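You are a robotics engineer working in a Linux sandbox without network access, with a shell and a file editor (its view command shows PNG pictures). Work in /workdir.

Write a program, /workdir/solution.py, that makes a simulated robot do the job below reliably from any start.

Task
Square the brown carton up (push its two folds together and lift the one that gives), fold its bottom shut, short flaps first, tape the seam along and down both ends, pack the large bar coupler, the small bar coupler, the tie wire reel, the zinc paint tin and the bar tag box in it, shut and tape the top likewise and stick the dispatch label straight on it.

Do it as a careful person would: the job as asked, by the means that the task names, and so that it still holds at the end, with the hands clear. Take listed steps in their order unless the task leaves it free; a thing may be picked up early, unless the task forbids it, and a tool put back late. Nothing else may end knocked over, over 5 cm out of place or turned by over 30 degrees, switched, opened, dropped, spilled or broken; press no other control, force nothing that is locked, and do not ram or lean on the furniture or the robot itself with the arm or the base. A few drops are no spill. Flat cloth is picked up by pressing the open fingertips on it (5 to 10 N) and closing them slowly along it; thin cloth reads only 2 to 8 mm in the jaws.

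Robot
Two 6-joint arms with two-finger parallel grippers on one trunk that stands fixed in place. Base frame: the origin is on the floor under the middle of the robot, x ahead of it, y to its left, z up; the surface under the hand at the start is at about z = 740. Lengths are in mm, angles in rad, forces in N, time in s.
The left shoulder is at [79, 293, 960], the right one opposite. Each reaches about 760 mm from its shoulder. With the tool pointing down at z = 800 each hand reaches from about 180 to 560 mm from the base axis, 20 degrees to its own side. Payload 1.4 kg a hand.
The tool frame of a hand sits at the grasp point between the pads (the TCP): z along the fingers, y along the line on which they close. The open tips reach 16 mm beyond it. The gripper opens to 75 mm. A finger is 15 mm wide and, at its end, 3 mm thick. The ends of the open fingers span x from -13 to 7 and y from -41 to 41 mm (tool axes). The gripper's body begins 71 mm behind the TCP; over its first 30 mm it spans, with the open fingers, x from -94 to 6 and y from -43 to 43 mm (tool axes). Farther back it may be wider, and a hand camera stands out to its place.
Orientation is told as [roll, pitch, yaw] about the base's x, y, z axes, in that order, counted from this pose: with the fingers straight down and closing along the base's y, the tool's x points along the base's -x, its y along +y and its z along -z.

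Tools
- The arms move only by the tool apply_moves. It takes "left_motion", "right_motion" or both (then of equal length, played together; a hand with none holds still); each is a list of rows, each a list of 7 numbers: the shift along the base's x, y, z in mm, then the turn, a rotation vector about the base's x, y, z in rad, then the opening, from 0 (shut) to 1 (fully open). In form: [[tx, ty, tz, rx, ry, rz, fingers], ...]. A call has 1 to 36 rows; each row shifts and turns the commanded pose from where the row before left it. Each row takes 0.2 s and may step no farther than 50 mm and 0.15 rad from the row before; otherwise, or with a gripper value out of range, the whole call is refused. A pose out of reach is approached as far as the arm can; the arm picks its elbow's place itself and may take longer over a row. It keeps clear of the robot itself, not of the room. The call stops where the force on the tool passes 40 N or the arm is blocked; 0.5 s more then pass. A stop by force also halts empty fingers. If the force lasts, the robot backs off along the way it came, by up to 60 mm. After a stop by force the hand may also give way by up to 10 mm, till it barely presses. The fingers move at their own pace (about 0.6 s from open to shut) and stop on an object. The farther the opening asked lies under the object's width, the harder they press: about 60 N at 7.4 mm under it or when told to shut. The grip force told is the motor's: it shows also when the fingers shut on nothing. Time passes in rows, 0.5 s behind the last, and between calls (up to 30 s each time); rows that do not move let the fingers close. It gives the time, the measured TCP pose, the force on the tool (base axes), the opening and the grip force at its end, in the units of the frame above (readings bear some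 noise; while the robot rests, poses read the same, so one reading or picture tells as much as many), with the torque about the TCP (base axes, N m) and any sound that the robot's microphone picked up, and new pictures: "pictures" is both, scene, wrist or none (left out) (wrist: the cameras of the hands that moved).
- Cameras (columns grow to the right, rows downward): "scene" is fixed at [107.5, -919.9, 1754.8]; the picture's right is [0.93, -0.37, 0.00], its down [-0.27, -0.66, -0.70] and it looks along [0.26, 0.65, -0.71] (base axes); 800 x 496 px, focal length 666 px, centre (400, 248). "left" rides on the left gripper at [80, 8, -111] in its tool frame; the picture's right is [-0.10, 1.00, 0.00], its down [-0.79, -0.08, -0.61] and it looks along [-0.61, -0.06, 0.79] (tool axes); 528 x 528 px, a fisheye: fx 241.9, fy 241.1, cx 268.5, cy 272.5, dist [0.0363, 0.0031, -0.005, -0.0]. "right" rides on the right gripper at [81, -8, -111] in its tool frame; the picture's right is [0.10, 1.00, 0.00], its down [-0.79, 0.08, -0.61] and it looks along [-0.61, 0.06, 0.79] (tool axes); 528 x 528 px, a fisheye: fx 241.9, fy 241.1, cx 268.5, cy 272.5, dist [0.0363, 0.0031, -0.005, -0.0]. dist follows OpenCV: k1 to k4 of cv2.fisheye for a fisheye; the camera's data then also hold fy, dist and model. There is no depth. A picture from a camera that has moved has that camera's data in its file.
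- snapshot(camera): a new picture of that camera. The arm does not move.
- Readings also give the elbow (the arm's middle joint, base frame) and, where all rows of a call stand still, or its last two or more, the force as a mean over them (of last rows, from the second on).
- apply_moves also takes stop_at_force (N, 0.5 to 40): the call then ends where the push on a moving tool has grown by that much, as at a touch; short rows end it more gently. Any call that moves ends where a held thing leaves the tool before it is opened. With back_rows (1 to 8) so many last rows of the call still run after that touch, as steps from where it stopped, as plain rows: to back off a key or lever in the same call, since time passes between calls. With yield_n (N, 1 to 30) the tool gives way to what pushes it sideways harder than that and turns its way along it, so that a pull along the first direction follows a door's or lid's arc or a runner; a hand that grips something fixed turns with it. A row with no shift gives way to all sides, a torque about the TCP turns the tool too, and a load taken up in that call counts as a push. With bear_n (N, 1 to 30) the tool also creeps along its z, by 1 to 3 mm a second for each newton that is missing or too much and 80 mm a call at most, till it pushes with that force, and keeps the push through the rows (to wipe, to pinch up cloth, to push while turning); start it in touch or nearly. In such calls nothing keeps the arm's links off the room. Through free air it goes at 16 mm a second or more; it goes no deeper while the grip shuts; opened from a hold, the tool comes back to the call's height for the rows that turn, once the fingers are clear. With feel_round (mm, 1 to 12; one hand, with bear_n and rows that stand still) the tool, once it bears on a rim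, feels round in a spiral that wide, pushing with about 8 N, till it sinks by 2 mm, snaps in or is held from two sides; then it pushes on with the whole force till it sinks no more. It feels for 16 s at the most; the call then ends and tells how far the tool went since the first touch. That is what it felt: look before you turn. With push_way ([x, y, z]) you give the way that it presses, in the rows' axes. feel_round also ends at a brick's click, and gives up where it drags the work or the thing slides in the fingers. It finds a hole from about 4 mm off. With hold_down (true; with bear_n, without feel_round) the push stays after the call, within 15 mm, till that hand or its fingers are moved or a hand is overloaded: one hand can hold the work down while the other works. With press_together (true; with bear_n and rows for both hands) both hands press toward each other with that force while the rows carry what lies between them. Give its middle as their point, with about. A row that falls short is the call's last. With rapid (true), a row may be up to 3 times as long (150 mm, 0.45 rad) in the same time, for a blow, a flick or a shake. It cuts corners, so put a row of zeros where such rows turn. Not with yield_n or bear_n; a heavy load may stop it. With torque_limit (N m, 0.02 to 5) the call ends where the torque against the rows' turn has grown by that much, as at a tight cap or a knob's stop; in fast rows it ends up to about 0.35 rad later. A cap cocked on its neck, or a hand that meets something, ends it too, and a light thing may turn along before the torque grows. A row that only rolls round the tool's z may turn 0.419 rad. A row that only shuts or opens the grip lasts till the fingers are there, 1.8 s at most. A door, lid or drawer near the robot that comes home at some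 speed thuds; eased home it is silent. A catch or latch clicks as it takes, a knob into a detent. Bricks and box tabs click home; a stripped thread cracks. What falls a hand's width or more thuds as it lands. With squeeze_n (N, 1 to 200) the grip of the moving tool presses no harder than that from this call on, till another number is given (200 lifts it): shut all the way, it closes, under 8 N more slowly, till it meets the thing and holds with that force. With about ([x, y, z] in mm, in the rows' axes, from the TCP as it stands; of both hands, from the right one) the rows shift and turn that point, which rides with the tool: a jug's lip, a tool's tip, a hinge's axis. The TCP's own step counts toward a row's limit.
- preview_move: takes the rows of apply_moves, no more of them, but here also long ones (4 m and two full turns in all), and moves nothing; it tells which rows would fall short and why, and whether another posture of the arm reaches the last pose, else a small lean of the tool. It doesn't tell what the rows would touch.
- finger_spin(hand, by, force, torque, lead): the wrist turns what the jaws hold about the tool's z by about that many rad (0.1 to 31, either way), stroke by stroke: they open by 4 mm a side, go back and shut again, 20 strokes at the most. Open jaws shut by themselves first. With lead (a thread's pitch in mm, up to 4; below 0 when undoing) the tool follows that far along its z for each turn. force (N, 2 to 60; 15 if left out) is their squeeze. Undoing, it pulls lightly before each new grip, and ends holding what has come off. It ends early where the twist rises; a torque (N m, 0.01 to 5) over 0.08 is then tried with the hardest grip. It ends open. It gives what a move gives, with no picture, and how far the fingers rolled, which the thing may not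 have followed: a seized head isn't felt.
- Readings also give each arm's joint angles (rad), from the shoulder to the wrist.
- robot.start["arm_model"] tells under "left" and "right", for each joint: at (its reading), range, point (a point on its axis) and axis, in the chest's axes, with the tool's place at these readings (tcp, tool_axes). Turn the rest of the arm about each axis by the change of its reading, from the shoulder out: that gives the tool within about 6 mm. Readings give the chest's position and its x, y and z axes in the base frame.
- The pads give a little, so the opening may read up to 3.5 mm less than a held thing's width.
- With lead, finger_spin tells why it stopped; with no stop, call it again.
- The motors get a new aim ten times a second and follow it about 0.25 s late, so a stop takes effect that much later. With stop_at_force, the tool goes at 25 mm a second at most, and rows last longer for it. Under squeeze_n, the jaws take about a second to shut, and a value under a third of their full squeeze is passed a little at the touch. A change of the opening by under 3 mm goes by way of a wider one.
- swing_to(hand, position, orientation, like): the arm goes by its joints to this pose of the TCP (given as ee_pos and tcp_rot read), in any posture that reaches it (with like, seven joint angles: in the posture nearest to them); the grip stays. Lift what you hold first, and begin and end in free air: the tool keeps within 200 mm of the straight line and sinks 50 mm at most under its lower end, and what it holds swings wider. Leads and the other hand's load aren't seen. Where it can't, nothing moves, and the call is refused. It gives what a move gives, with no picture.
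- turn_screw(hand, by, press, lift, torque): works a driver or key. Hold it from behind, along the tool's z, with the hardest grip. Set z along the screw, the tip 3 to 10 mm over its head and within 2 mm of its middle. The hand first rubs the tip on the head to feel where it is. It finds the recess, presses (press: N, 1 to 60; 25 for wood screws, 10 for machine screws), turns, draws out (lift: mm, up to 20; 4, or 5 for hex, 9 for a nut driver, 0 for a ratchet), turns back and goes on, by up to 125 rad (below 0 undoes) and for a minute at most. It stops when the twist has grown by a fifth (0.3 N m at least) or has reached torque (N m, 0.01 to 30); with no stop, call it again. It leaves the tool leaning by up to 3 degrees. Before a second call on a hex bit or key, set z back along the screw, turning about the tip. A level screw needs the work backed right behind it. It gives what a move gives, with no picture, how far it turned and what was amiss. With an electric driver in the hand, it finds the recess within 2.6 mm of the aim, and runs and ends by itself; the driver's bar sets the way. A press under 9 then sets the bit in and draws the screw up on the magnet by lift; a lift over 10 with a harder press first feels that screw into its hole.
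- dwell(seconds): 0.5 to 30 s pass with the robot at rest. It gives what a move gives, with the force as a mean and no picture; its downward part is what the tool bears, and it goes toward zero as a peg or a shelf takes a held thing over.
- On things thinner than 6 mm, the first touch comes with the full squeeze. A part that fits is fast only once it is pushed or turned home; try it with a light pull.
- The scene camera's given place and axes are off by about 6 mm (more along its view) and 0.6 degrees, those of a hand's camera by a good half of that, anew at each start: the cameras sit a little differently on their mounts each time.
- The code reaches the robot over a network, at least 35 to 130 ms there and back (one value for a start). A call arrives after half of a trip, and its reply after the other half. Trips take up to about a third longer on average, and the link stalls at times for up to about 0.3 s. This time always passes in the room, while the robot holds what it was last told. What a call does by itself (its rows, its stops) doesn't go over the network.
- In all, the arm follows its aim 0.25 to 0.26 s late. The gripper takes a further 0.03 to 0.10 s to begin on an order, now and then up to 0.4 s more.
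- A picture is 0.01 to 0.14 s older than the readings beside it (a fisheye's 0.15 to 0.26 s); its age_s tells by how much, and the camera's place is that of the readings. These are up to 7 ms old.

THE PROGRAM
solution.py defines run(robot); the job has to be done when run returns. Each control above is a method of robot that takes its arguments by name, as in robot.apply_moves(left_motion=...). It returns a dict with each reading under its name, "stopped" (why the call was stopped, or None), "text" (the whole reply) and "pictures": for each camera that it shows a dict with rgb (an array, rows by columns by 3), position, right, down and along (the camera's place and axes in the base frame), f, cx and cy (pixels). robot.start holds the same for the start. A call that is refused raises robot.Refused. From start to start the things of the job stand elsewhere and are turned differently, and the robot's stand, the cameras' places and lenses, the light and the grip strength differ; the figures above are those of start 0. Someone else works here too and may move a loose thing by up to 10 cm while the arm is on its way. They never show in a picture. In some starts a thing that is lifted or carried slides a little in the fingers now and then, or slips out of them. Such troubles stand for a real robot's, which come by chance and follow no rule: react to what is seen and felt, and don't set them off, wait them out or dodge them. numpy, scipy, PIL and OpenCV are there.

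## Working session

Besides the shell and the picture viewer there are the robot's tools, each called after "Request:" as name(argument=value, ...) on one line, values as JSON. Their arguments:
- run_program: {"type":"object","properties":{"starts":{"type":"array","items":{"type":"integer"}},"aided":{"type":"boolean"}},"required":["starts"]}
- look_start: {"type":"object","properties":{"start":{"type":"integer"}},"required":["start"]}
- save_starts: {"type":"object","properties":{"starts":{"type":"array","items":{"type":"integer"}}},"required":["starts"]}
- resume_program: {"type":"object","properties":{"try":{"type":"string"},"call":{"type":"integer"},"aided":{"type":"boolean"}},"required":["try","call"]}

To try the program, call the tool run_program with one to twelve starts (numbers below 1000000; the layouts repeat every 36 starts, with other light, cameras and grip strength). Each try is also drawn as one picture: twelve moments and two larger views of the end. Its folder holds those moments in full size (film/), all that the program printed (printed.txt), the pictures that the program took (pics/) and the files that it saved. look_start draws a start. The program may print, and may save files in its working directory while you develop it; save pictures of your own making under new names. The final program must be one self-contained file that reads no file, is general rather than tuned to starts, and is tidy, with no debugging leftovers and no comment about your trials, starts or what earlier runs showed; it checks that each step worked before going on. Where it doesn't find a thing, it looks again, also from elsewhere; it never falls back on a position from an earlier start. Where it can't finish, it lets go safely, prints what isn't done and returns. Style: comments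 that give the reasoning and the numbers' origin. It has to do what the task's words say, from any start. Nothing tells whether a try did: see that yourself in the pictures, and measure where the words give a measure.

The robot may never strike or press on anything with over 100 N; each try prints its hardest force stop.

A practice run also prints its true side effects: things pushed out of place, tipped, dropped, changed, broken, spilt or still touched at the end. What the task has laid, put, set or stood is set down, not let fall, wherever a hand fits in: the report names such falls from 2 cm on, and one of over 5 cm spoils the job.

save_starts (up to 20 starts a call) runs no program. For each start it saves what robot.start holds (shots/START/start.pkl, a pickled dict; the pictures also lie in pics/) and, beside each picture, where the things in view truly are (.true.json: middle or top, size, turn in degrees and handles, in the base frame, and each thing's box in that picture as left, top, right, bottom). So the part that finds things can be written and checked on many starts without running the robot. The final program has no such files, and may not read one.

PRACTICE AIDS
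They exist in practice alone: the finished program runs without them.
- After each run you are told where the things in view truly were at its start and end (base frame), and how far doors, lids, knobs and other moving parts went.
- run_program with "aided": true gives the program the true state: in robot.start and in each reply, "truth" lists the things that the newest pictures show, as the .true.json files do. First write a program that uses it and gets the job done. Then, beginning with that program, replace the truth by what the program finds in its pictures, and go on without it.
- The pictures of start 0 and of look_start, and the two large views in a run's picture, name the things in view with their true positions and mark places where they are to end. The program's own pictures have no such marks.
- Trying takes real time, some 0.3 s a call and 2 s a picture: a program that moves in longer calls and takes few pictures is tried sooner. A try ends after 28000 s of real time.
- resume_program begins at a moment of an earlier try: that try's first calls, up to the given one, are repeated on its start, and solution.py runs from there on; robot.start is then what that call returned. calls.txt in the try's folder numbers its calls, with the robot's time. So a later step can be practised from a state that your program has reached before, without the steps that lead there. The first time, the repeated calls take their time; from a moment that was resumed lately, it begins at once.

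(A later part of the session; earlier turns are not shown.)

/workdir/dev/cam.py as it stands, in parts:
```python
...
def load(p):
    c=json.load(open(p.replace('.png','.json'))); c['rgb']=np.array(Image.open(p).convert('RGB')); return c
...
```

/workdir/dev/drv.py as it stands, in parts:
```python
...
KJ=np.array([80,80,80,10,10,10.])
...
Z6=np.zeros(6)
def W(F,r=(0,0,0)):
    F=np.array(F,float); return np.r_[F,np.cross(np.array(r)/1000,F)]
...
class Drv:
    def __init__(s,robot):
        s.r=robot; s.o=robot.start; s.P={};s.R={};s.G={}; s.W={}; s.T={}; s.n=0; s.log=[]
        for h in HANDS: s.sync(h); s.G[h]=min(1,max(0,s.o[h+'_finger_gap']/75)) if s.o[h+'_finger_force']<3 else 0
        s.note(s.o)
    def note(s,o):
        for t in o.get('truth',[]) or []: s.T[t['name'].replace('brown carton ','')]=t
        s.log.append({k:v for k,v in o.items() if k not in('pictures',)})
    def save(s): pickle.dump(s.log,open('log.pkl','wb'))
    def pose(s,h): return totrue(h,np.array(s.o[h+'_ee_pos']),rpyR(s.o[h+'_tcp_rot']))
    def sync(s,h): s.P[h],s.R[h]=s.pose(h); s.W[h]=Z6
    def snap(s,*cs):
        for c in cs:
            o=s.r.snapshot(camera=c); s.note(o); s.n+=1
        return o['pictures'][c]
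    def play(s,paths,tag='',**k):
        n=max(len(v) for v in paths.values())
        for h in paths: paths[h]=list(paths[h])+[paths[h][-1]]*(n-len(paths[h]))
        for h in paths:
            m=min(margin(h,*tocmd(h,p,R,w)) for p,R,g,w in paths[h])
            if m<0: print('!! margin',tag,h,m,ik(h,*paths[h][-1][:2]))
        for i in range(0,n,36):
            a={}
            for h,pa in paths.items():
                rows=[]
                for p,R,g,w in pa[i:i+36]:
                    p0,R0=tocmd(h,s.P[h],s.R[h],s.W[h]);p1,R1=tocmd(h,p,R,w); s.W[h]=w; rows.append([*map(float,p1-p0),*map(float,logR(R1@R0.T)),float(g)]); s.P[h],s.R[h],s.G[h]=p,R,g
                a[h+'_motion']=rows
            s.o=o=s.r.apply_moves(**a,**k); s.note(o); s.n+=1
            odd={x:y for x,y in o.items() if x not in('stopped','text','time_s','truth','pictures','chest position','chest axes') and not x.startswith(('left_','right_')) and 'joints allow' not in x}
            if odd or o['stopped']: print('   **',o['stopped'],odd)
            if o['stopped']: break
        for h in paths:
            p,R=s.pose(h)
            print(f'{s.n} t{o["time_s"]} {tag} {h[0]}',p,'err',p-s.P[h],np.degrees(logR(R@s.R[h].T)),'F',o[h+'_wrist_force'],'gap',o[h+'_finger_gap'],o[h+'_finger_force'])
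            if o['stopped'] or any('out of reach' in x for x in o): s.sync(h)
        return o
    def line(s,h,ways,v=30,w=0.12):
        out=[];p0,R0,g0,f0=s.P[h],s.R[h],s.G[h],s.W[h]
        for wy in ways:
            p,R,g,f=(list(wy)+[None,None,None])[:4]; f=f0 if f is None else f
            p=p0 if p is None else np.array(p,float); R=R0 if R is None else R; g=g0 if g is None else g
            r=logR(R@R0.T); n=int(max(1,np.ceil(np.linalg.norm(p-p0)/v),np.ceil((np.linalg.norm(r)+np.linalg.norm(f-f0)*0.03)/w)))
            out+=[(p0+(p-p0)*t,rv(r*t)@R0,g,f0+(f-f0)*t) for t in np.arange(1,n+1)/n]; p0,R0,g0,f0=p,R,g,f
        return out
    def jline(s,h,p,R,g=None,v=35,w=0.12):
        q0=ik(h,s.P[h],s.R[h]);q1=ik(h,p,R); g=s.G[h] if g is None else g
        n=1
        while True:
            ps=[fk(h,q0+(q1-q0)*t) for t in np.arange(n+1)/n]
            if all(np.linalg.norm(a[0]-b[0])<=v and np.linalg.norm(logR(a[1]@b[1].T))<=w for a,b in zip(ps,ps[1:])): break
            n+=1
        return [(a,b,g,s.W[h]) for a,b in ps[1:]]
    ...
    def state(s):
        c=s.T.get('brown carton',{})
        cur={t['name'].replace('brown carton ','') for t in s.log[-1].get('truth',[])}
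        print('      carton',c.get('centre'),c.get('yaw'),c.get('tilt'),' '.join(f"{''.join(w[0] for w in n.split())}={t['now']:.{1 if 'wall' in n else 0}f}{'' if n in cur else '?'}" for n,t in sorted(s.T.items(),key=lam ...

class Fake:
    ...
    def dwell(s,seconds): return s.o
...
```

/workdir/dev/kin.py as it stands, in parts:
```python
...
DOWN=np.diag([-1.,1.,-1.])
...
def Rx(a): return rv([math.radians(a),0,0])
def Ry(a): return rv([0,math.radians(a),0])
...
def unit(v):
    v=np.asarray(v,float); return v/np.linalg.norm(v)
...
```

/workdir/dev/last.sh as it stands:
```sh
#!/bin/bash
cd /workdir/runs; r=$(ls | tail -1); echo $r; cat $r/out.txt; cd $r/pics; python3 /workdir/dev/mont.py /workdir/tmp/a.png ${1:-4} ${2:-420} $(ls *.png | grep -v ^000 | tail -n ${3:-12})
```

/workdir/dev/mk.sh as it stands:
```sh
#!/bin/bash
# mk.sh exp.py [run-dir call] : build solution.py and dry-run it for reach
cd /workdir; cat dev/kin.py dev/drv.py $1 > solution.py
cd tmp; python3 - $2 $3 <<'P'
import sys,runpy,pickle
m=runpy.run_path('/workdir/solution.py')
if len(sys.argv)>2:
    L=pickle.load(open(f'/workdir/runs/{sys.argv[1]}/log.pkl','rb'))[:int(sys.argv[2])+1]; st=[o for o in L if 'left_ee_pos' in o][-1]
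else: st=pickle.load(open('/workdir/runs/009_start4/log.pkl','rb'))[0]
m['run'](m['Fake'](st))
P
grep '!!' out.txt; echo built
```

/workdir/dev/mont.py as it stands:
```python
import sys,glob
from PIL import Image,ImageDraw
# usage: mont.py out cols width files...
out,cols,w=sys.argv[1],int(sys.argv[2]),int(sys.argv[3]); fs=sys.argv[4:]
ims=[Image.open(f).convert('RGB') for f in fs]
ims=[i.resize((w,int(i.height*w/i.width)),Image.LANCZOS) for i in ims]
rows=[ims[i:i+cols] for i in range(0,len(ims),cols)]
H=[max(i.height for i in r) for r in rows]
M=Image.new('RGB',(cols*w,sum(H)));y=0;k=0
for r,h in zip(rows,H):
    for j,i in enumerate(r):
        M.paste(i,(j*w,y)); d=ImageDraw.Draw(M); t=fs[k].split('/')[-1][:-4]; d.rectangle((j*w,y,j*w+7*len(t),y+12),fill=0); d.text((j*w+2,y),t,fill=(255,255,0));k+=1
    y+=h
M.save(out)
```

```bash
cd /workdir; bash dev/last.sh 4 450 12 | grep -v ' l \['
```

```text
013_start4
1 t18.1  r [ 457.1 -359.2  898.1] err [ 24.8 -46.4  -4.4] [ 0.3 -8.6 -1.9] F [1.8, -12.1, 2.9] gap 75.0 0.2
      carton [467.0, -124.0, 780.0] -86.0 19 bbf=0 fbf=0 lbf=0 rbf=-0 btf=0? ftf=0? ltf=0 bw=178.0 lw=2.0 rw=2.0
   T [-0.31, -0.05, -0.14] L [-2.6, 3.5, 4.6]
2 t19.2  r [ 461.9 -355.5  902.1] err [ 29.6 -48.7  -2.1] [-0.1 -9.8 -2.2] F [1.4, -10.3, 3.2] gap 75.0 0.0
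      carton [468.0, -122.0, 782.0] -85.0 20 bbf=0 fbf=0 lbf=0 rbf=-0 btf=0? ftf=0? ltf=0 bw=178.0 lw=2.0 rw=2.0
   T [-0.3, -0.13, -0.13] L [-3.1, 4.1, 5.1]
3 t20.2  r [ 465.3 -353.4  903.5] err [ 33.  -52.6  -2.3] [ -0.6 -10.6  -2.5] F [1.8, -11.7, 3.2] gap 75.0 0.6
      carton [469.0, -121.0, 783.0] -85.0 20 bbf=0 fbf=0 lbf=0 rbf=-0 btf=0? ftf=0? ltf=0 bw=178.0 lw=2.0 rw=2.0
   T [-0.32, -0.08, -0.16] L [-1.7, 4.3, 4.5]
4 t21.2  r [ 466.5 -351.   905.6] err [ 34.2 -56.2  -1.7] [ -1.8 -10.8  -3. ] F [1.0, -12.0, 4.2] gap 75.0 0.5
      carton [469.0, -121.0, 783.0] -85.0 20 bbf=0 fbf=0 lbf=0 rbf=-0 btf=0 ftf=0? ltf=0? bw=178.0 lw=2.0 rw=2.0
   T [-0.36, -0.13, -0.2] L [-2.1, 4.4, 5.4]
5 t22.2  r [ 469.  -347.9  908.5] err [ 36.7 -59.1  -0.4] [ -2.3 -11.3  -3.4] F [1.9, -12.7, 4.6] gap 75.0 0.5
      carton [470.0, -119.0, 785.0] -84.0 21 bbf=0 fbf=0 lbf=0 rbf=-0 btf=0 ftf=0? ltf=0? bw=178.0 lw=2.0 rw=2.0
   T [-0.36, -0.15, -0.19] L [-3.3, 4.9, 6.1]
6 t23.2  r [ 470.5 -345.3  911.4] err [ 38.2 -62.5   0.9] [ -2.9 -11.9  -3.8] F [1.4, -13.1, 5.0] gap 75.0 0.1
      carton [471.0, -118.0, 786.0] -84.0 21 bbf=0 fbf=0 lbf=0 rbf=-0 btf=0 ftf=0? ltf=0? bw=178.0 lw=2.0 rw=2.0
   T [-0.38, -0.17, -0.19] L [-4.1, 5.2, 6.4]
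7 t24.2  r [ 473.9 -341.6  913.1] err [ 41.6 -64.8   0.9] [ -3.6 -12.6  -4.3] F [1.8, -14.1, 5.3] gap 75.0 0.2
      carton [472.0, -116.0, 786.0] -84.0 22 bbf=0 fbf=0 lbf=0 rbf=-0 btf=0 ftf=0? ltf=0? bw=178.0 lw=2.0 rw=2.0
   T [-0.4, -0.14, -0.17] L [-2.5, 6.9, 7.2]
8 t25.3  r [ 476.7 -338.8  915.2] err [ 44.4 -68.    1.4] [ -4.4 -13.4  -4.8] F [0.3, -15.7, 5.5] gap 75.0 0.3
      carton [473.0, -115.0, 787.0] -83.0 22 bbf=0 fbf=0 lbf=0 rbf=-0 btf=0 ftf=0? ltf=0? bw=177.9 lw=2.1 rw=2.1
   T [-0.42, -0.12, -0.21] L [-3.6, 5.1, 6.7]
9 t26.3  r [ 477.4 -336.7  917.3] err [ 45.1 -71.9   1.9] [ -4.9 -13.1  -5.5] F [-1.0, -15.9, 5.5] gap 75.0 0.1
      carton [473.0, -115.0, 788.0] -83.0 23 bbf=0 fbf=0 lbf=0 rbf=-0 btf=0 ftf=0? ltf=0? bw=177.9 lw=2.1 rw=2.1
   T [-0.45, -0.12, -0.2] L [-3.7, 4.9, 6.2]
10 t27.3  r [ 457.  -294.   919.4] err [ 24.7 -35.2   2.4] [ 2.1 -7.7 -2.9] F [0.4, -7.2, 3.0] gap 75.0 0.0
      carton [473.0, -115.0, 781.0] -85.0 19 bbf=0 fbf=-0 lbf=0 rbf=-0 btf=0 ftf=0? ltf=2 bw=158.4 lw=21.6 rw=2.1?
   T [-0.1, 0.04, 0.21] L [-2.0, 4.7, 7.4]
11 t28.3  r [ 454.3 -287.7  915.3] err [ 22.  -34.9  -3.3] [ 2.5 -6.3 -2.8] F [1.8, -10.2, 3.3] gap 75.0 0.4
      carton [473.0, -117.0, 774.0] -85.0 15 bbf=2 fbf=-0 lbf=0 rbf=-0 btf=0 ftf=0? ltf=2 bw=148.8 lw=31.2 rw=2.1?
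   T [-0.4, 0.0, 0.03] L [-3.0, 6.0, 6.9]
12 t29.4  r [ 454.7 -285.3  914.5] err [ 22.4 -38.5  -5.7] [ 1.8 -6.  -3.1] F [0.3, -9.7, 2.9] gap 75.0 0.2
      carton [474.0, -117.0, 773.0] -85.0 15 bbf=2 fbf=0 lbf=0 rbf=-0 btf=0 ftf=0? ltf=2 bw=146.6 lw=33.4 rw=2.1?
   T [-0.48, 0.08, 0.01] L [-2.8, 5.8, 7.8]
```

View /workdir/tmp/a.png

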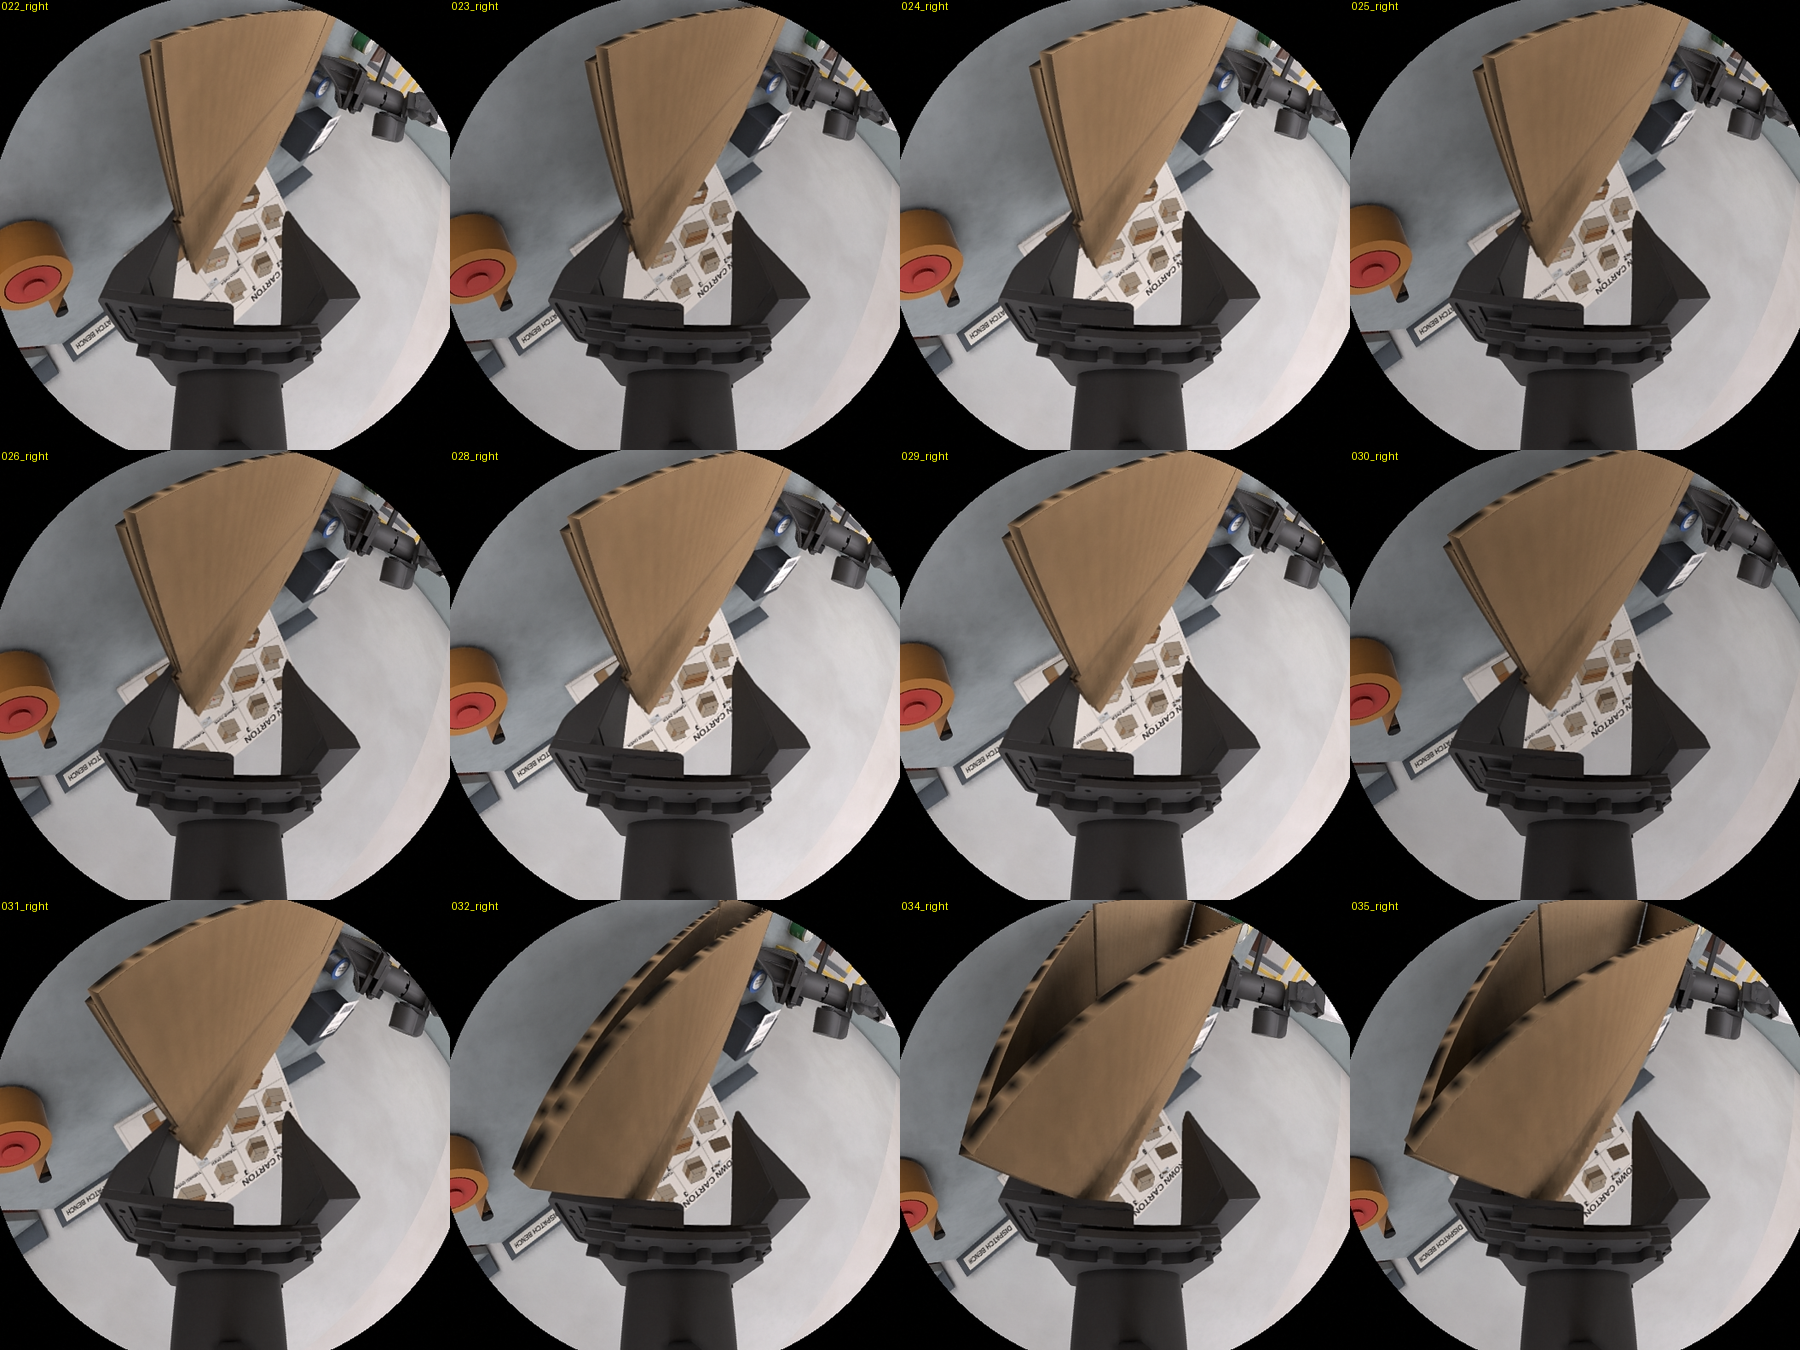

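```bash
cd /workdir; grep ' l \[' runs/012_start4/out.txt | head -14; cat runs/011_start4/calls.txt | tail -8 | cut -c1-400
```

```text
2 t32.6  l [441.   25.5 755.3] err [3.4 1.4 6.3] [-0.6 -0.9 -0.4] F [-1.5, 1.3, 0.4] gap 0.0 42.8
3 t33.8  l [438.3   9.6 753.9] err [0.7 0.5 4.9] [-0.4 -0.5 -0.4] F [-1.2, 1.0, 0.9] gap 0.0 41.8
4 t34.6 F2 l [437.3  10.3 750.9] err [-0.3 -0.8  0.9] [-0.1 -0.1 -0.4] F [-1.4, 0.3, 1.1] gap 0.0 42.1
5 t37.1 F2 l [437.6  10.5 751.2] err [-0.  -0.6  1.2] [-0.1 -0.1 -0.3] F [-1.1, -1.3, 1.2] gap 0.0 42.3
6 t37.9 F4 l [438.1   7.5 752. ] err [ 0.5 -3.6  2. ] [-0.5 -0.6 -0.7] F [-0.1, 0.7, -0.3] gap 0.0 42.3
7 t38.7 F6 l [437.9   2.3 753.7] err [ 0.3 -8.8  3.7] [-1.2 -0.9 -1. ] F [-0.9, -0.3, 0.6] gap 0.0 42.1
8 t39.7 F8 l [436.6  -1.9 755.5] err [ -1.  -13.    5.5] [-2.  -0.8 -1.3] F [0.0, -0.9, 0.1] gap 0.0 42.8
9 t40.7 F10 l [437.6  -8.2 759.9] err [ -0.  -19.3  10. ] [-3.7 -1.4 -2. ] F [1.0, -0.8, -0.4] gap 0.0 42.0
10 t41.5 F12 l [436.4 -11.8 761.4] err [ -1.3 -22.9  11.4] [-4.3 -1.5 -2.4] F [0.1, -0.1, -0.6] gap 0.0 42.4
11 t42.3 F15 l [435.5 -21.4 766.9] err [ -2.1 -32.5  16.9] [-6.3 -2.1 -3.6] F [1.6, -1.0, 0.0] gap 0.0 42.4
12 t43.2 F18 l [433.6 -28.5 770.1] err [ -4.  -39.6  20.1] [-7.5 -2.1 -4. ] F [0.7, 0.0, -0.8] gap 0.0 42.1
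13 t44.8 a45 l [438.7  -1.3 757.7] err [  1.1 -12.4   7.7] [-2.4 -0.9 -1.1] F [-0.5, -1.3, 0.7] gap 0.0 42.7
14 t46.7 a60 l [439.3   0.5 756.8] err [  1.7 -10.6   6.8] [-2.  -0.9 -0.8] F [1.5, -0.9, 1.4] gap 0.0 42.5
15 t48.5 a75 l [439.5   1.6 756. ] err [ 1.9 -9.5  6. ] [-1.7 -0.9 -0.7] F [-1.0, -0.8, 0.5] gap 0.0 41.9
8 14.4 s apply_moves
9 15.4 s apply_moves
10 16.4 s apply_moves
11 17.4 s apply_moves
12 19.2 s apply_moves
13 19.3 s snapshot
14 19.4 s snapshot
15 19.5 s snapshot
```

```bash
cd /workdir; cat >> dev/drv.py <<'E'
TIP=np.array([-1,0,16.])
def at(p,R,t=TIP): return np.array(p,float)-R@t
def tip(d,h): p,R=d.pose(h); return p+R@TIP
def tips(d): print('      tips',tip(d,'left'),tip(d,'right'))
E
cat > dev/p5.py <<'E'
def exp(d):
    V=Ry(-10)@DOWN
    # experiment only: shove reel and gun out of the lanes
    d.play({'left':d.jline('left',at([435,-5,830],V),V,0),'right':d.jline('right',at([490,-480,830],V),V,0)})
    d.play({'left':d.line('left',[(at([435,5,745],V),),(at([510,15,745],V),),(at([470,15,800],V),)],15),'right':d.line('right',[(at([490,-480,765],V),),(at([490,-600,765],V),),(at([470,-520,840],V),)],15)})
    RL=Rx(-50)@Ry(-5)@DOWN; RR=Rx(50)@Ry(-18)@DOWN
    d.play({'left':d.line('left',[(at([440,-10,790],RL),RL),(at([440,-10,750],RL),),(at([440,-10,735],RL),)]),'right':d.line('right',[(at([440,-455,790],RR),RR),(at([440,-455,750],RR),),(at([440,-455,738],RR),)])});tips(d);d.state()
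    d.snap('left','right','scene')
    A=np.array([440,-22,738]);B=np.array([440,-437,747])
    for dz,F in ((0,0),(0,4),(0,8),(20,8),(20,12),(20,16),(20,20),(20,24),(20,28),(20,32)):
        n=unit(B+[0,0,dz]-A-[0,0,3]);R=RR
        o=d.play({'left':d.line('left',[(at(A+[0,F*.3,0],RL),RL,0,W(F*n+[0,0,-2-F*0.1],RL@TIP))],5),'right':d.line('right',[(at(B+[0,-F*.3,dz],R),R,0,W(-F*n,R@TIP))],8)},tag=f'F{F}');tips(d);d.state()
        if F==12: d.snap('left','right')
        if o['stopped'] or d.T['left wall']['now']>5: break
    d.snap('left','right','scene')
E
bash dev/mk.sh dev/p5.py
```

```text
!! margin F28 right -0.004671344774310748 [-0.7  1.2  1.1  1.2  0.7 -0.7]
!! margin F32 right -0.05653987765515356 [-0.7  1.2  1.1  1.2  0.7 -0.7]
built
```

Request:
run_program(starts=[4], aided=true)

```text
start 4: the program ran to its end; ended at 24 s after 21 calls; force stops 0; side effects: wk gun was pushed out of place; wk carton right is still touched; wk carton right bottom is still touched; picture: runs/014_start4/film.png
truly, at the start (base frame, mm): brown carton middle [460.0, -145.0, 742.0], turned -90.0 degrees; large bar coupler middle [297.0, 89.0, 756.0], turned -177.0 degrees; brown carton inside top [415.0, -145.0, 828.0], turned -90.0 degrees; small bar coupler middle [340.0, 220.0, 753.0], turned -120.0 degrees; tie wire reel middle [488.0, 22.0, 755.0], turned 95.0 degrees; zinc paint tin middle [362.0, 138.0, 760.0], turned 86.0 degrees; bar tag box middle [444.0, 137.0, 755.0], turned 88.0 degrees; dispatch label middle [605.0, 70.0, 815.0], turned -90.0 degrees; brown carton left bottom flap middle [370.0, -110.0, 749.0], turned to 0.0 degrees (shut 90.0, open 0.0); brown carton front bottom flap middle [366.0, -145.0, 742.0], turned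 to 0.0 degrees (shut 90.0, open 0.0); brown carton left wall middle [460.0, -110.0, 749.0], turned to 2.0 degrees (shut 90.0, open 0.0); label feeder middle [631.0, 70.0, 777.0], turned -90.0 degrees; brown carton back bottom flap middle [366.0, -315.0, 752.0], turned to 0.0 degrees (shut 90.0, open 0.0); brown carton left top flap middle [550.0, -110.0, 749.0], turned to 0.0 degrees (shut 90.0, open 0.0); brown carton back wall middle [460.0, -315.0, 752.0], turned to 178.0 degrees (shut 90.0, open 0.0); brown carton front top flap middle [554.0, -145.0, 742.0], turned to 0.0 degrees (shut 90.0, open 0.0)
truly, at the end (base frame, mm): brown carton middle [462.0, -102.0, 771.0], turned -91.0 degrees; large bar coupler middle [297.0, 89.0, 756.0], turned -177.0 degrees; brown carton inside top [419.0, -81.0, 856.0], turned -91.0 degrees; small bar coupler middle [340.0, 220.0, 753.0], turned -120.0 degrees; tie wire reel middle [534.0, 39.0, 755.0], turned 124.0 degrees; zinc paint tin middle [362.0, 138.0, 760.0], turned 86.0 degrees; dispatch label middle [605.0, 70.0, 815.0], turned -90.0 degrees; brown carton left bottom flap middle [373.0, -64.0, 771.0], turned to -0.0 degrees (shut 90.0, open 0.0); brown carton front bottom flap middle [368.0, -100.0, 772.0], turned to 0.0 degrees (shut 90.0, open 0.0); brown carton right wall middle [458.0, -301.0, 822.0], turned to 2.4 degrees (shut 90.0, open 0.0); brown carton right bottom flap middle [368.0, -299.0, 823.0], turned to -0.2 degrees (shut 90.0, open 0.0); brown carton left wall middle [462.0, -66.0, 770.0], turned to 2.4 degrees (shut 90.0, open 0.0); brown carton back wall middle [458.0, -265.0, 821.0], turned to 177.6 degrees (shut 90.0, open 0.0); brown carton back bottom flap middle [365.0, -263.0, 823.0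], turned to 0.2 degrees (shut 90.0, open 0.0); brown carton right top flap middle [548.0, -303.0, 821.0], turned to -0.0 degrees (shut 90.0, open 0.0); brown carton left top flap middle [552.0, -69.0, 768.0], turned to -0.1 degrees (shut 90.0, open 0.0)
truly, parts that move: brown carton left bottom flap turns from 90 (shut) to 0 (open) degrees: 0 at the start, 0 to 0 on the way, -0 at the end; brown carton front bottom flap turns from 90 (shut) to 0 (open) degrees: 0 at the start, 0 to 0 on the way, 0 at the end; brown carton left wall turns from 90 (shut) to 0 (open) degrees: 2 at the start, 2 to 2.4 on the way, 2.4 at the end; brown carton back bottom flap turns from 90 (shut) to 0 (open) degrees: 0 at the start, 0 to 0.2 on the way, 0.2 at the end; brown carton left top flap turns from 90 (shut) to 0 (open) degrees: 0 at the start, -0.1 to 0 on the way, -0.1 at the end; brown carton back wall turns from 90 (shut) to 0 (open) degrees: 178 at the start, 177.6 to 178 on the way, 177.6 at the end; brown carton front top flap turns from 90 (shut) to 0 (open) degrees: 0 at the start, 0 to 0 on the way, 0 at the end; brown carton back top flap turns from 90 (shut) to 0 (open) degrees: 0 at the start, 0 to 0 on the way, 0 at the end
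```

```bash
cd /workdir; bash dev/last.sh 4 450 12
```

```text
014_start4
1 t4.3  l [430.1  -6.2 850.1] err [-1.2 -1.2  4.5] [-0.2  0.2 -0.1] F [-2.1, 1.8, 0.3] gap 0.0 42.0
1 t4.3  r [ 485.8 -482.8  845.7] err [-0.4 -2.8  0.2] [-0.2  0.1 -0.5] F [-2.5, 1.9, 0.3] gap 0.0 36.4
2 t9.3  l [465.3  16.  810.5] err [-1.  1. -5.] [-0.   0.8 -0.2] F [0.6, 0.3, -0.4] gap 0.0 42.8
2 t9.3  r [ 465.7 -519.8  851.1] err [-0.5  0.2 -4.5] [0.4 0.2 0.3] F [1.4, -1.6, 0.6] gap 0.0 37.1
3 t12.2  l [438.1   2.4 748.8] err [0.5 0.2 3.6] [ 0.2 -0.  -0.3] F [-1.2, 0.1, 1.0] gap 0.0 41.7
3 t12.2  r [ 433.6 -465.   753.4] err [-0.5  1.5  5.8] [ 0.2  0.3 -0.1] F [-1.4, 0.8, 1.3] gap 0.0 37.4
      tips [440.4  -9.7 738.6] [ 439.4 -453.5  743.8]
      carton [460.0, -145.0, 742.0] -90.0 0 bbf=0 fbf=0 lbf=0 btf=0 ftf=0 ltf=0 bw=178.0 lw=2.0
7 t13.8 F0 l [439.3  -1.9 748.7] err [1.7 8.  0.5] [0.6 0.9 0.9] F [0.0, 2.3, 2.7] gap 0.0 42.1
7 t13.8 F0 r [ 432.9 -449.4  754.1] err [-1.2 -1.  -2.5] [ 0.   0.2 -0. ] F [0.4, -0.7, 0.6] gap 0.0 36.9
      tips [441.7 -13.9 738.4] [ 438.8 -438.   744.5]
      carton [460.0, -145.0, 742.0] -90.0 0 bbf=0 fbf=0 lbf=0 rbf=-0 btf=0? ftf=0? ltf=0 bw=178.0 lw=2.0 rw=2.0
8 t14.8 F4 l [437.4  -9.8 749.1] err [-0.2 -1.1  0.9] [ 0.1  0.4 -0.3] F [-1.7, 3.2, 1.3] gap 0.0 42.1
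8 t14.8 F4 r [ 431.1 -440.   756. ] err [-3.   9.6 -0.6] [1.8 1.2 0.2] F [-1.0, -1.2, -0.3] gap 0.0 37.3
      tips [439.7 -21.9 738.9] [ 436.8 -428.3  746.7]
      carton [460.0, -139.0, 742.0] -91.0 0 bbf=0 fbf=0 lbf=0 rbf=-0 btf=0? ftf=0? ltf=0 bw=178.0 lw=2.0 rw=2.0
9 t15.8 F8 l [437.2 -11.5 749.4] err [-0.4 -4.1  1.2] [-0.4 -0.1 -0.4] F [0.2, 5.6, 1.7] gap 0.0 42.9
9 t15.8 F8 r [ 432.8 -440.   759.1] err [-1.3 10.8  2.5] [2.  1.3 0.2] F [-1.1, -3.3, 0.7] gap 0.0 37.5
      tips [439.5 -23.8 739.3] [ 438.5 -428.2  749.8]
      carton [461.0, -140.0, 743.0] -90.0 1 bbf=0 fbf=0 lbf=0 rbf=-0 btf=0? ftf=0? ltf=0 bw=178.0 lw=2.0 rw=2.0
10 t17.1 F8 l [437.3 -11.4 749.3] err [-0.3 -4.   1.1] [-0.4 -0.2 -0.8] F [-0.4, 6.4, 2.0] gap 0.0 42.5
10 t17.1 F8 r [ 432.  -439.3  773.3] err [-2.1 11.5 -3.3] [2.4 1.6 0.3] F [-0.7, -4.0, 0.1] gap 0.0 37.1
      tips [439.5 -23.7 739.2] [ 437.6 -427.5  764. ]
      carton [460.0, -140.0, 747.0] -90.0 3 bbf=0 fbf=0 lbf=0 rbf=-0 btf=0? ftf=0? ltf=0 bw=178.0 lw=2.0 rw=2.0
11 t18.1 F12 l [437.1 -12.6 750.1] err [-0.5 -6.4  1.9] [-0.7 -0.6 -0.9] F [0.0, 10.4, 2.9] gap 0.0 42.7
11 t18.1 F12 r [ 432.1 -438.4  776. ] err [-2.  13.6 -0.6] [2.5 1.6 0.2] F [-0.7, -9.5, -0.2] gap 0.0 37.3
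      tips [439.4 -24.9 740. ] [ 437.7 -426.6  766.7]
      carton [461.0, -140.0, 748.0] -91.0 3 bbf=0 fbf=0 lbf=0 rbf=-0 btf=0? ftf=0? ltf=0 bw=178.0 lw=2.0 rw=2.0
14 t19.4 F16 l [437.  -13.7 750.5] err [-0.6 -8.6  2.3] [-1.  -0.7 -1. ] F [0.8, 12.7, 1.8] gap 0.0 41.9
14 t19.4 F16 r [ 431.9 -437.7  779.8] err [-2.2 15.5  3.3] [3.  2.  0.4] F [-0.1, -13.5, -0.5] gap 0.0 36.7
      tips [439.3 -26.1 740.6] [ 437.4 -425.8  770.7]
      carton [460.0, -140.0, 749.0] -91.0 4 bbf=0 fbf=0 lbf=0 rbf=-0 btf=0? ftf=0? ltf=0 bw=178.0 lw=2.0 rw=2.0
15 t20.4 F20 l [416.4 -55.1 769.9] err [-21.2 -51.3  21.7] [-7.2 -2.8 -7.5] F [-0.5, -1.3, -0.9] gap 0.0 42.6
15 t20.4 F20 r [ 420.  -383.7  794.8] err [-14.1  70.7  18.2] [14.2 10.7  1.7] F [-1.0, 0.5, 0.3] gap 0.0 36.9
      tips [417.6 -68.7 761.4] [ 423.9 -370.   787.5]
      carton [458.0, -135.0, 768.0] -89.0 12 bbf=0 fbf=0 lbf=-0 rbf=-0 btf=0? ftf=0? ltf=-0 bw=177.6 lw=2.4 rw=2.4
16 t21.4 F24 l [414.6 -66.4 785.8] err [-23.  -63.7  37.6] [-10.7  -3.8  -9.6] F [1.2, 0.6, -0.5] gap 0.0 41.9
16 t21.4 F24 r [ 419.5 -368.8  808.5] err [-14.6  86.9  31.9] [19.2 14.  -0. ] F [0.3, -1.1, -0.2] gap 0.0 36.9
      tips [415.3 -80.4 778.2] [ 423.4 -354.6  802. ]
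      carton [463.0, -108.0, 767.0] -90.0 12 bbf=0 fbf=0 lbf=-0 rbf=-0 btf=0? ftf=0? ltf=-0 bw=177.6 lw=2.4 rw=2.4
!! margin F28 right -0.004671344774310748 [-0.7  1.2  1.1  1.2  0.7 -0.7]
17 t22.6 F28 l [408.7 -75.3 794.5] err [-28.9 -73.8  46.3] [-12.7  -4.2 -11.5] F [-0.1, -0.7, 0.2] gap 0.0 42.5
17 t22.6 F28 r [ 416.9 -358.4  816.2] err [-17.2  98.4  39.7] [22.6 17.1 -1. ] F [1.7, -2.9, -1.6] gap 0.0 37.2
      tips [409.1 -89.6 787.3] [ 420.7 -343.9  810.4]
      carton [462.0, -104.0, 769.0] -91.0 13 bbf=0 fbf=0 lbf=-0 rbf=-0 btf=0? ftf=0? ltf=-0 bw=177.6 lw=2.4 rw=2.4
!! margin F32 right -0.05653987765515356 [-0.7  1.2  1.1  1.2  0.7 -0.7]
   ** None {'right hand out of reach, approached as far as the arm can': 'row 2 (row 2: joint 4 at its end (1 is at the shoulder); short by 6.0 mm and 0.035 rad)'}
18 t23.6 F32 l [404.4 -85.  805.8] err [-33.2 -84.8  57.6] [-15.3  -5.2 -13.5] F [0.4, -1.7, 0.1] gap 0.0 42.3
18 t23.6 F32 r [ 413.9 -350.4  816.8] err [-20.2 107.7  40.2] [24.1 18.6 -1.2] F [-0.9, -0.7, -0.1] gap 0.0 37.5
      tips [404.3 -99.7 799.3] [ 417.6 -335.8  811.2]
      carton [462.0, -102.0, 771.0] -91.0 14 bbf=0 fbf=0 lbf=-0 rbf=-0 btf=0? ftf=0? ltf=-0 bw=177.6 lw=2.4 rw=2.4
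```

```bash
cd /workdir; cat >> dev/drv.py <<'E'
def wait(d,t):
    d.o=d.r.dwell(seconds=t);d.note(d.o);d.n+=1;print(d.n,'t',d.o['time_s'],'F',d.o['left_wrist_force'],d.o['right_wrist_force'])
E
cat > dev/p5.py <<'E'
def exp(d):
    for i in range(30):
        wait(d,6);tips(d);d.state()
        if d.T['left wall']['now']>30: break
    d.snap('left','right','scene')
E
bash dev/mk.sh dev/p5.py
```

```text
built
```

Request:
resume_program(try="010_start4", call=24, aided=true)

```text
start 4: the program ran to its end; ended at 95 s after 13 calls; force stops 0; side effects: wk carton right is still touched; wk carton left is still touched; picture: runs/015_start4/film.png
truly, at the start (base frame, mm): brown carton middle [460.0, -145.0, 742.0], turned -90.0 degrees; large bar coupler middle [297.0, 89.0, 756.0], turned -177.0 degrees; brown carton inside top [415.0, -145.0, 828.0], turned -90.0 degrees; small bar coupler middle [340.0, 220.0, 753.0], turned -120.0 degrees; tie wire reel middle [488.0, 22.0, 755.0], turned 95.0 degrees; zinc paint tin middle [362.0, 138.0, 760.0], turned 86.0 degrees; bar tag box middle [444.0, 137.0, 755.0], turned 88.0 degrees; dispatch label middle [605.0, 70.0, 815.0], turned -90.0 degrees; brown carton left bottom flap middle [370.0, -110.0, 749.0], turned to 0.0 degrees (shut 90.0, open 0.0); brown carton front bottom flap middle [366.0, -145.0, 742.0], turned to 0.0 degrees (shut 90.0, open 0.0); brown carton left wall middle [460.0, -110.0, 749.0], turned to 2.0 degrees (shut 90.0, open 0.0); label feeder middle [631.0, 70.0, 777.0], turned -90.0 degrees; brown carton back bottom flap middle [366.0, -315.0, 752.0], turned to 0.0 degrees (shut 90.0, open 0.0); brown carton left top flap middle [550.0, -110.0, 749.0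], turned to 0.0 degrees (shut 90.0, open 0.0); brown carton back wall middle [460.0, -315.0, 752.0], turned to 178.0 degrees (shut 90.0, open 0.0); brown carton front top flap middle [554.0, -145.0, 742.0], turned to 0.0 degrees (shut 90.0, open 0.0)
truly, at the end (base frame, mm): brown carton middle [466.0, -157.0, 743.0], turned -85.0 degrees; large bar coupler middle [297.0, 89.0, 756.0], turned -177.0 degrees; small bar coupler middle [340.0, 220.0, 753.0], turned -120.0 degrees; tie wire reel middle [488.0, 22.0, 755.0], turned 95.0 degrees; zinc paint tin middle [362.0, 138.0, 760.0], turned 86.0 degrees; bar tag box middle [444.0, 137.0, 755.0], turned 88.0 degrees; dispatch label middle [605.0, 70.0, 815.0], turned -90.0 degrees; brown carton left wall middle [454.0, -30.0, 831.0], turned to 93.9 degrees (shut 90.0, open 0.0); brown carton right wall middle [477.0, -273.0, 829.0], turned to 93.9 degrees (shut 90.0, open 0.0); brown carton left bottom flap middle [364.0, -39.0, 831.0], turned to 0.0 degrees (shut 90.0, open 0.0); brown carton left top flap middle [543.0, -22.0, 831.0], turned to 0.0 degrees (shut 90.0, open 0.0); brown carton right bottom flap middle [387.0, -281.0, 828.0], turned to -0.0 degrees (shut 90.0, open 0.0); brown carton back wall middle [465.0, -147.0, 916.0], turned to 86.1 degrees (shut 90.0, open 0.0); brown carton back bottom flap middle [371.0, -156.0, 916.0], turned to 0.0 degrees (shut 90.0, open 0.0); brown carton right top flap middle [566.0, -264.0, 828.0], turned to -0.0 degrees (shut 90.0, open 0.0); brown carton front bottom flap middle [372.0, -166.0, 743.0], turned to 0.0 degrees (shut 90.0, open 0.0)
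truly, parts that move: brown carton left bottom flap turns from 90 (shut) to 0 (open) degrees: 0 at the start, 0 to 0 on the way, 0 at the end; brown carton front bottom flap turns from 90 (shut) to 0 (open) degrees: 0 at the start, 0 to 0 on the way, 0 at the end; brown carton left wall turns from 90 (shut) to 0 (open) degrees: 2 at the start, 2 to 93.9 on the way, 93.9 at the end; brown carton back bottom flap turns from 90 (shut) to 0 (open) degrees: 0 at the start, 0 to 0 on the way, 0 at the end; brown carton left top flap turns from 90 (shut) to 0 (open) degrees: 0 at the start, 0 to 0 on the way, 0 at the end; brown carton back wall turns from 90 (shut) to 0 (open) degrees: 178 at the start, 86.1 to 178 on the way, 86.1 at the end; brown carton front top flap turns from 90 (shut) to 0 (open) degrees: 0 at the start, 0 to 0.3 on the way, 0.3 at the end; brown carton back top flap turns from 90 (shut) to 0 (open) degrees: 0 at the start, 0 to 0 on the way, 0 at the end
```

```bash
cd /workdir; bash dev/last.sh 3 500 12 | sed 's/bbf.*bw/bw/' | paste - - - | sed 's/  */ /g'
```

```text
015_start4	1 t 35.3 F [-0.9, 5.7, 3.5] [-0.8, -20.9, 13.8]	 tips [455.6 -40.5 739.3] [ 474.5 -372.3 971.8]
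 carton [463.0, -138.0, 809.0] -84.0 34 bw=177.8 lw=2.2	2 t 41.9 F [-0.1, 5.7, 4.4] [0.3, -21.4, 13.5]	 tips [455.9 -39.8 739.4] [ 474.6 -371.9 971.9]
 carton [464.0, -137.0, 809.0] -84.0 34 bw=177.8 lw=2.2	3 t 48.5 F [-0.4, 5.7, 4.0] [-0.2, -19.9, 13.4]	 tips [455.9 -39.4 739.3] [ 474.6 -371.6 971.8]
 carton [464.0, -137.0, 809.0] -84.0 34 bw=177.8 lw=2.2	4 t 55.1 F [-0.6, 5.3, 4.3] [0.5, -20.7, 13.8]	 tips [455.6 -39.1 739.4] [ 474.6 -371.6 971.5]
 carton [464.0, -137.0, 809.0] -84.0 34 bw=177.8 lw=2.2	5 t 61.7 F [-0.8, 6.1, 4.1] [0.8, -20.8, 13.5]	 tips [455.6 -38.8 739.4] [ 474.6 -371.4 971.4]
 carton [464.0, -136.0, 809.0] -84.0 34 bw=177.8 lw=2.2	6 t 68.3 F [-1.4, 6.0, 4.7] [0.5, -20.7, 12.8]	 tips [455.6 -38.6 739.4] [ 474.6 -371.1 971.3]
 carton [464.0, -136.0, 808.0] -84.0 34 bw=177.8 lw=2.2	7 t 74.9 F [-0.4, 6.2, 4.7] [0.6, -20.1, 14.0]	 tips [455.8 -38.3 739.3] [ 474.5 -370.7 971. ]
 carton [464.0, -136.0, 808.0] -84.0 34 bw=177.8 lw=2.2	8 t 81.5 F [-0.8, 6.4, 4.6] [-0.5, -20.3, 13.4]	 tips [455.8 -38.1 739.3] [ 474.5 -370.6 970.9]
 carton [464.0, -136.0, 808.0] -85.0 34 bw=177.7 lw=2.3	9 t 88.1 F [-1.3, 6.5, 4.0] [0.9, -19.2, 12.8]	 tips [455.8 -37.9 739.3] [ 474.4 -370.4 970.7]
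 carton [464.0, -136.0, 808.0] -85.0 34 bw=177.7 lw=2.3	10 t 94.7 F [-0.4, 6.5, 3.8] [-0.1, -1.5, 4.2]	 tips [455.8 -38.1 739.5] [ 462.9 -272.3 910.8]
 carton [466.0, -157.0, 743.0] -85.0 1 bw=86.1 lw=93.9		
```

View /workdir/tmp/a.png

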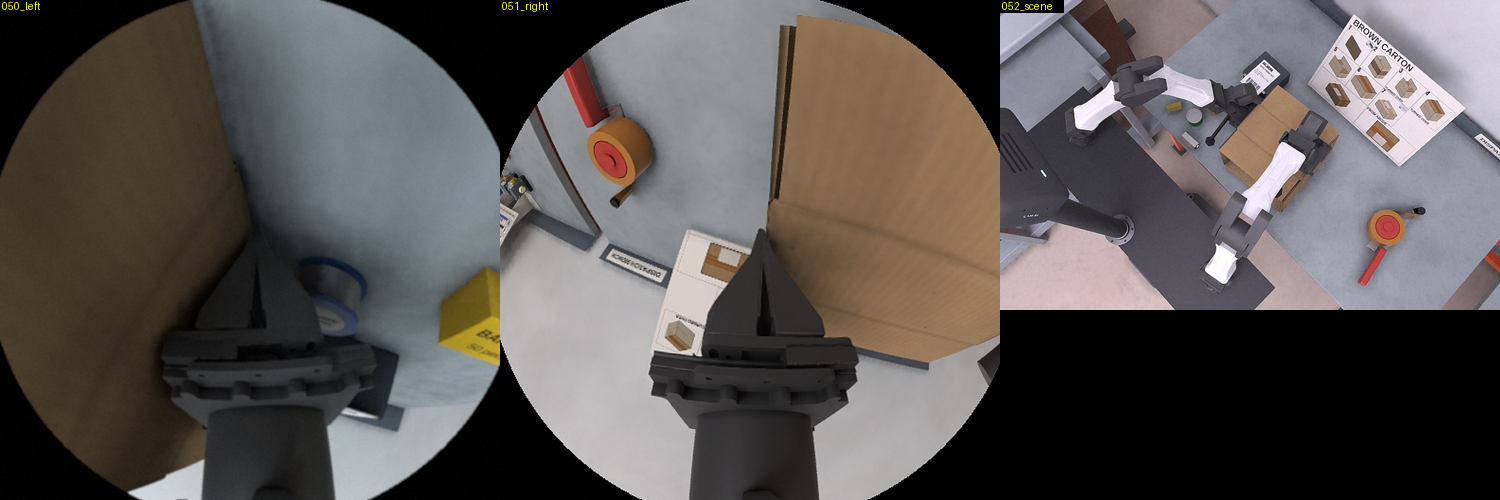

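```bash
cd /workdir; tail -5 runs/015_start4/calls.txt; python3 - <<'E'
s=open('dev/drv.py').read()
s=s.replace("        s.note(s.o)\n    def note","        if 'INIT' in globals():\n            s.P,s.R,s.W,s.G=[{h:np.array(v) if isinstance(v,list) else v for h,v in x.items()} for x in INIT[:4]]; s.n=INIT[4]; s.T=INIT[5]; s.log=[{}]*s.n\n        s.note(s.o)\n    def note")
s=s.replace("if k not in('pictures',)})","if k not in('pictures',)})\n        s.log[-1]['drv']=[{h:np.array(v).tolist() for h,v in x.items()} for x in(s.P,s.R,s.W,s.G)]+[len(s.log)-1,dict(s.T)]")
s=s.replace("any('out of reach' in x for x in o): s.sync(h)\n","any('out of reach' in x for x in o): s.sync(h); s.log.pop(); s.note(o)\n")
open('dev/drv.py','w').write(s)
open('dev/mk.sh','w').write('''#!/bin/bash
# mk.sh exp.py [run-dir call] : build solution.py and dry-run it for reach
cd /workdir; cat dev/kin.py dev/drv.py $1 > solution.py
cd tmp; python3 - $2 $3 <<'P'
import sys,runpy,pickle
if len(sys.argv)>2:
    L=pickle.load(open(f'/workdir/runs/{sys.argv[1]}/log.pkl','rb'))[:int(sys.argv[2])+1]; st=dict([o for o in L if 'left_ee_pos' in o][-1]); st.pop('drv',0)
    open('/workdir/solution.py','a').write('INIT='+repr(L[-1]['drv'])+'\\n')
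else: st=pickle.load(open('/workdir/runs/009_start4/log.pkl','rb'))[0]
m=runpy.run_path('/workdir/solution.py')
m['run'](m['Fake'](st))
P
grep '!!' out.txt; echo built
''')
exec(open('dev/kin.py').read()); exec(open('dev/drv.py').read())
L=pickle.load(open('runs/015_start4/log.pkl','rb')); L=[{}]*24+L
RL=Rx(-28)@Ry(-18)@DOWN; RR=Rx(10)@Ry(-18)@DOWN;CR=np.array([-3,5,7.]);y=-166
A=np.array([455,y+120,737]);K=np.array([455,y-120,743.5]);th=95;F=4
B=K+170*np.array([0,-math.cos(math.radians(th)),math.sin(math.radians(th))]); n=unit(B-A-[0,0,6]); ph=math.degrees(math.asin(n[2]));R=Rx(-ph*0.7)@RR
f=lambda a,b:{'left':np.array(a).tolist(),'right':np.array(b).tolist()}
L[34]['drv']=[f(at(A+[0,3,0],RL),at(B,R,CR)),f(RL,R),f(W(F*n+[0,0,-1-F*n[2]],RL@TIP),W(-F*n,R@CR)),f(0,0),34,{}]
pickle.dump(L,open('runs/015_start4/log.pkl','wb'))
E
cat > dev/p5.py <<'E'
def exp(d):
    V=Ry(-25)@DOWN
    d.play({'right':d.line('right',[(at([455,-330,925],V),V,0,Z6),(at([440,-330,950],V),)],10),'left':d.line('left',[(d.P['left']+[0,10,30],None,0,Z6),([380,150,900],)],15)});d.snap('scene');d.state()
    wait(d,10);d.state()
    c=np.array(d.T['back wall']['centre']);print(c,d.T['back bottom flap'])
    H=np.array(d.T['back bottom flap']['pivot'])
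    def fl(a,r=65): a=math.radians(a); return at(H+[-r*math.cos(a)-5*math.sin(a),0,-r*math.sin(a)+3],V)
    V=Ry(-15)@DOWN
    d.play({'right':d.line('right',[(fl(-25),V)])})
    prev=-25
    for a in(10,-10,30,0,60,20):
        d.play({'right':d.line('right',[(fl(t),) for t in np.linspace(prev,a,5)[1:]])},tag=f'a{a}');prev=a;d.state()
    V=Ry(-60)@DOWN
    for a in(90,50,0,100,40):
        if a==0: wait(d,15);d.state();continue
        d.play({'right':d.line('right',[(fl(t),V) for t in np.linspace(prev,a,7)])},tag=f'a{a}');prev=a;d.state()
    d.snap('left','right','scene');d.state()
E
bash dev/mk.sh dev/p5.py 015_start4 34
```

```text
33 88.1 s dwell
34 94.7 s dwell
35 94.8 s snapshot
36 95.0 s snapshot
37 95.1 s snapshot
built
```

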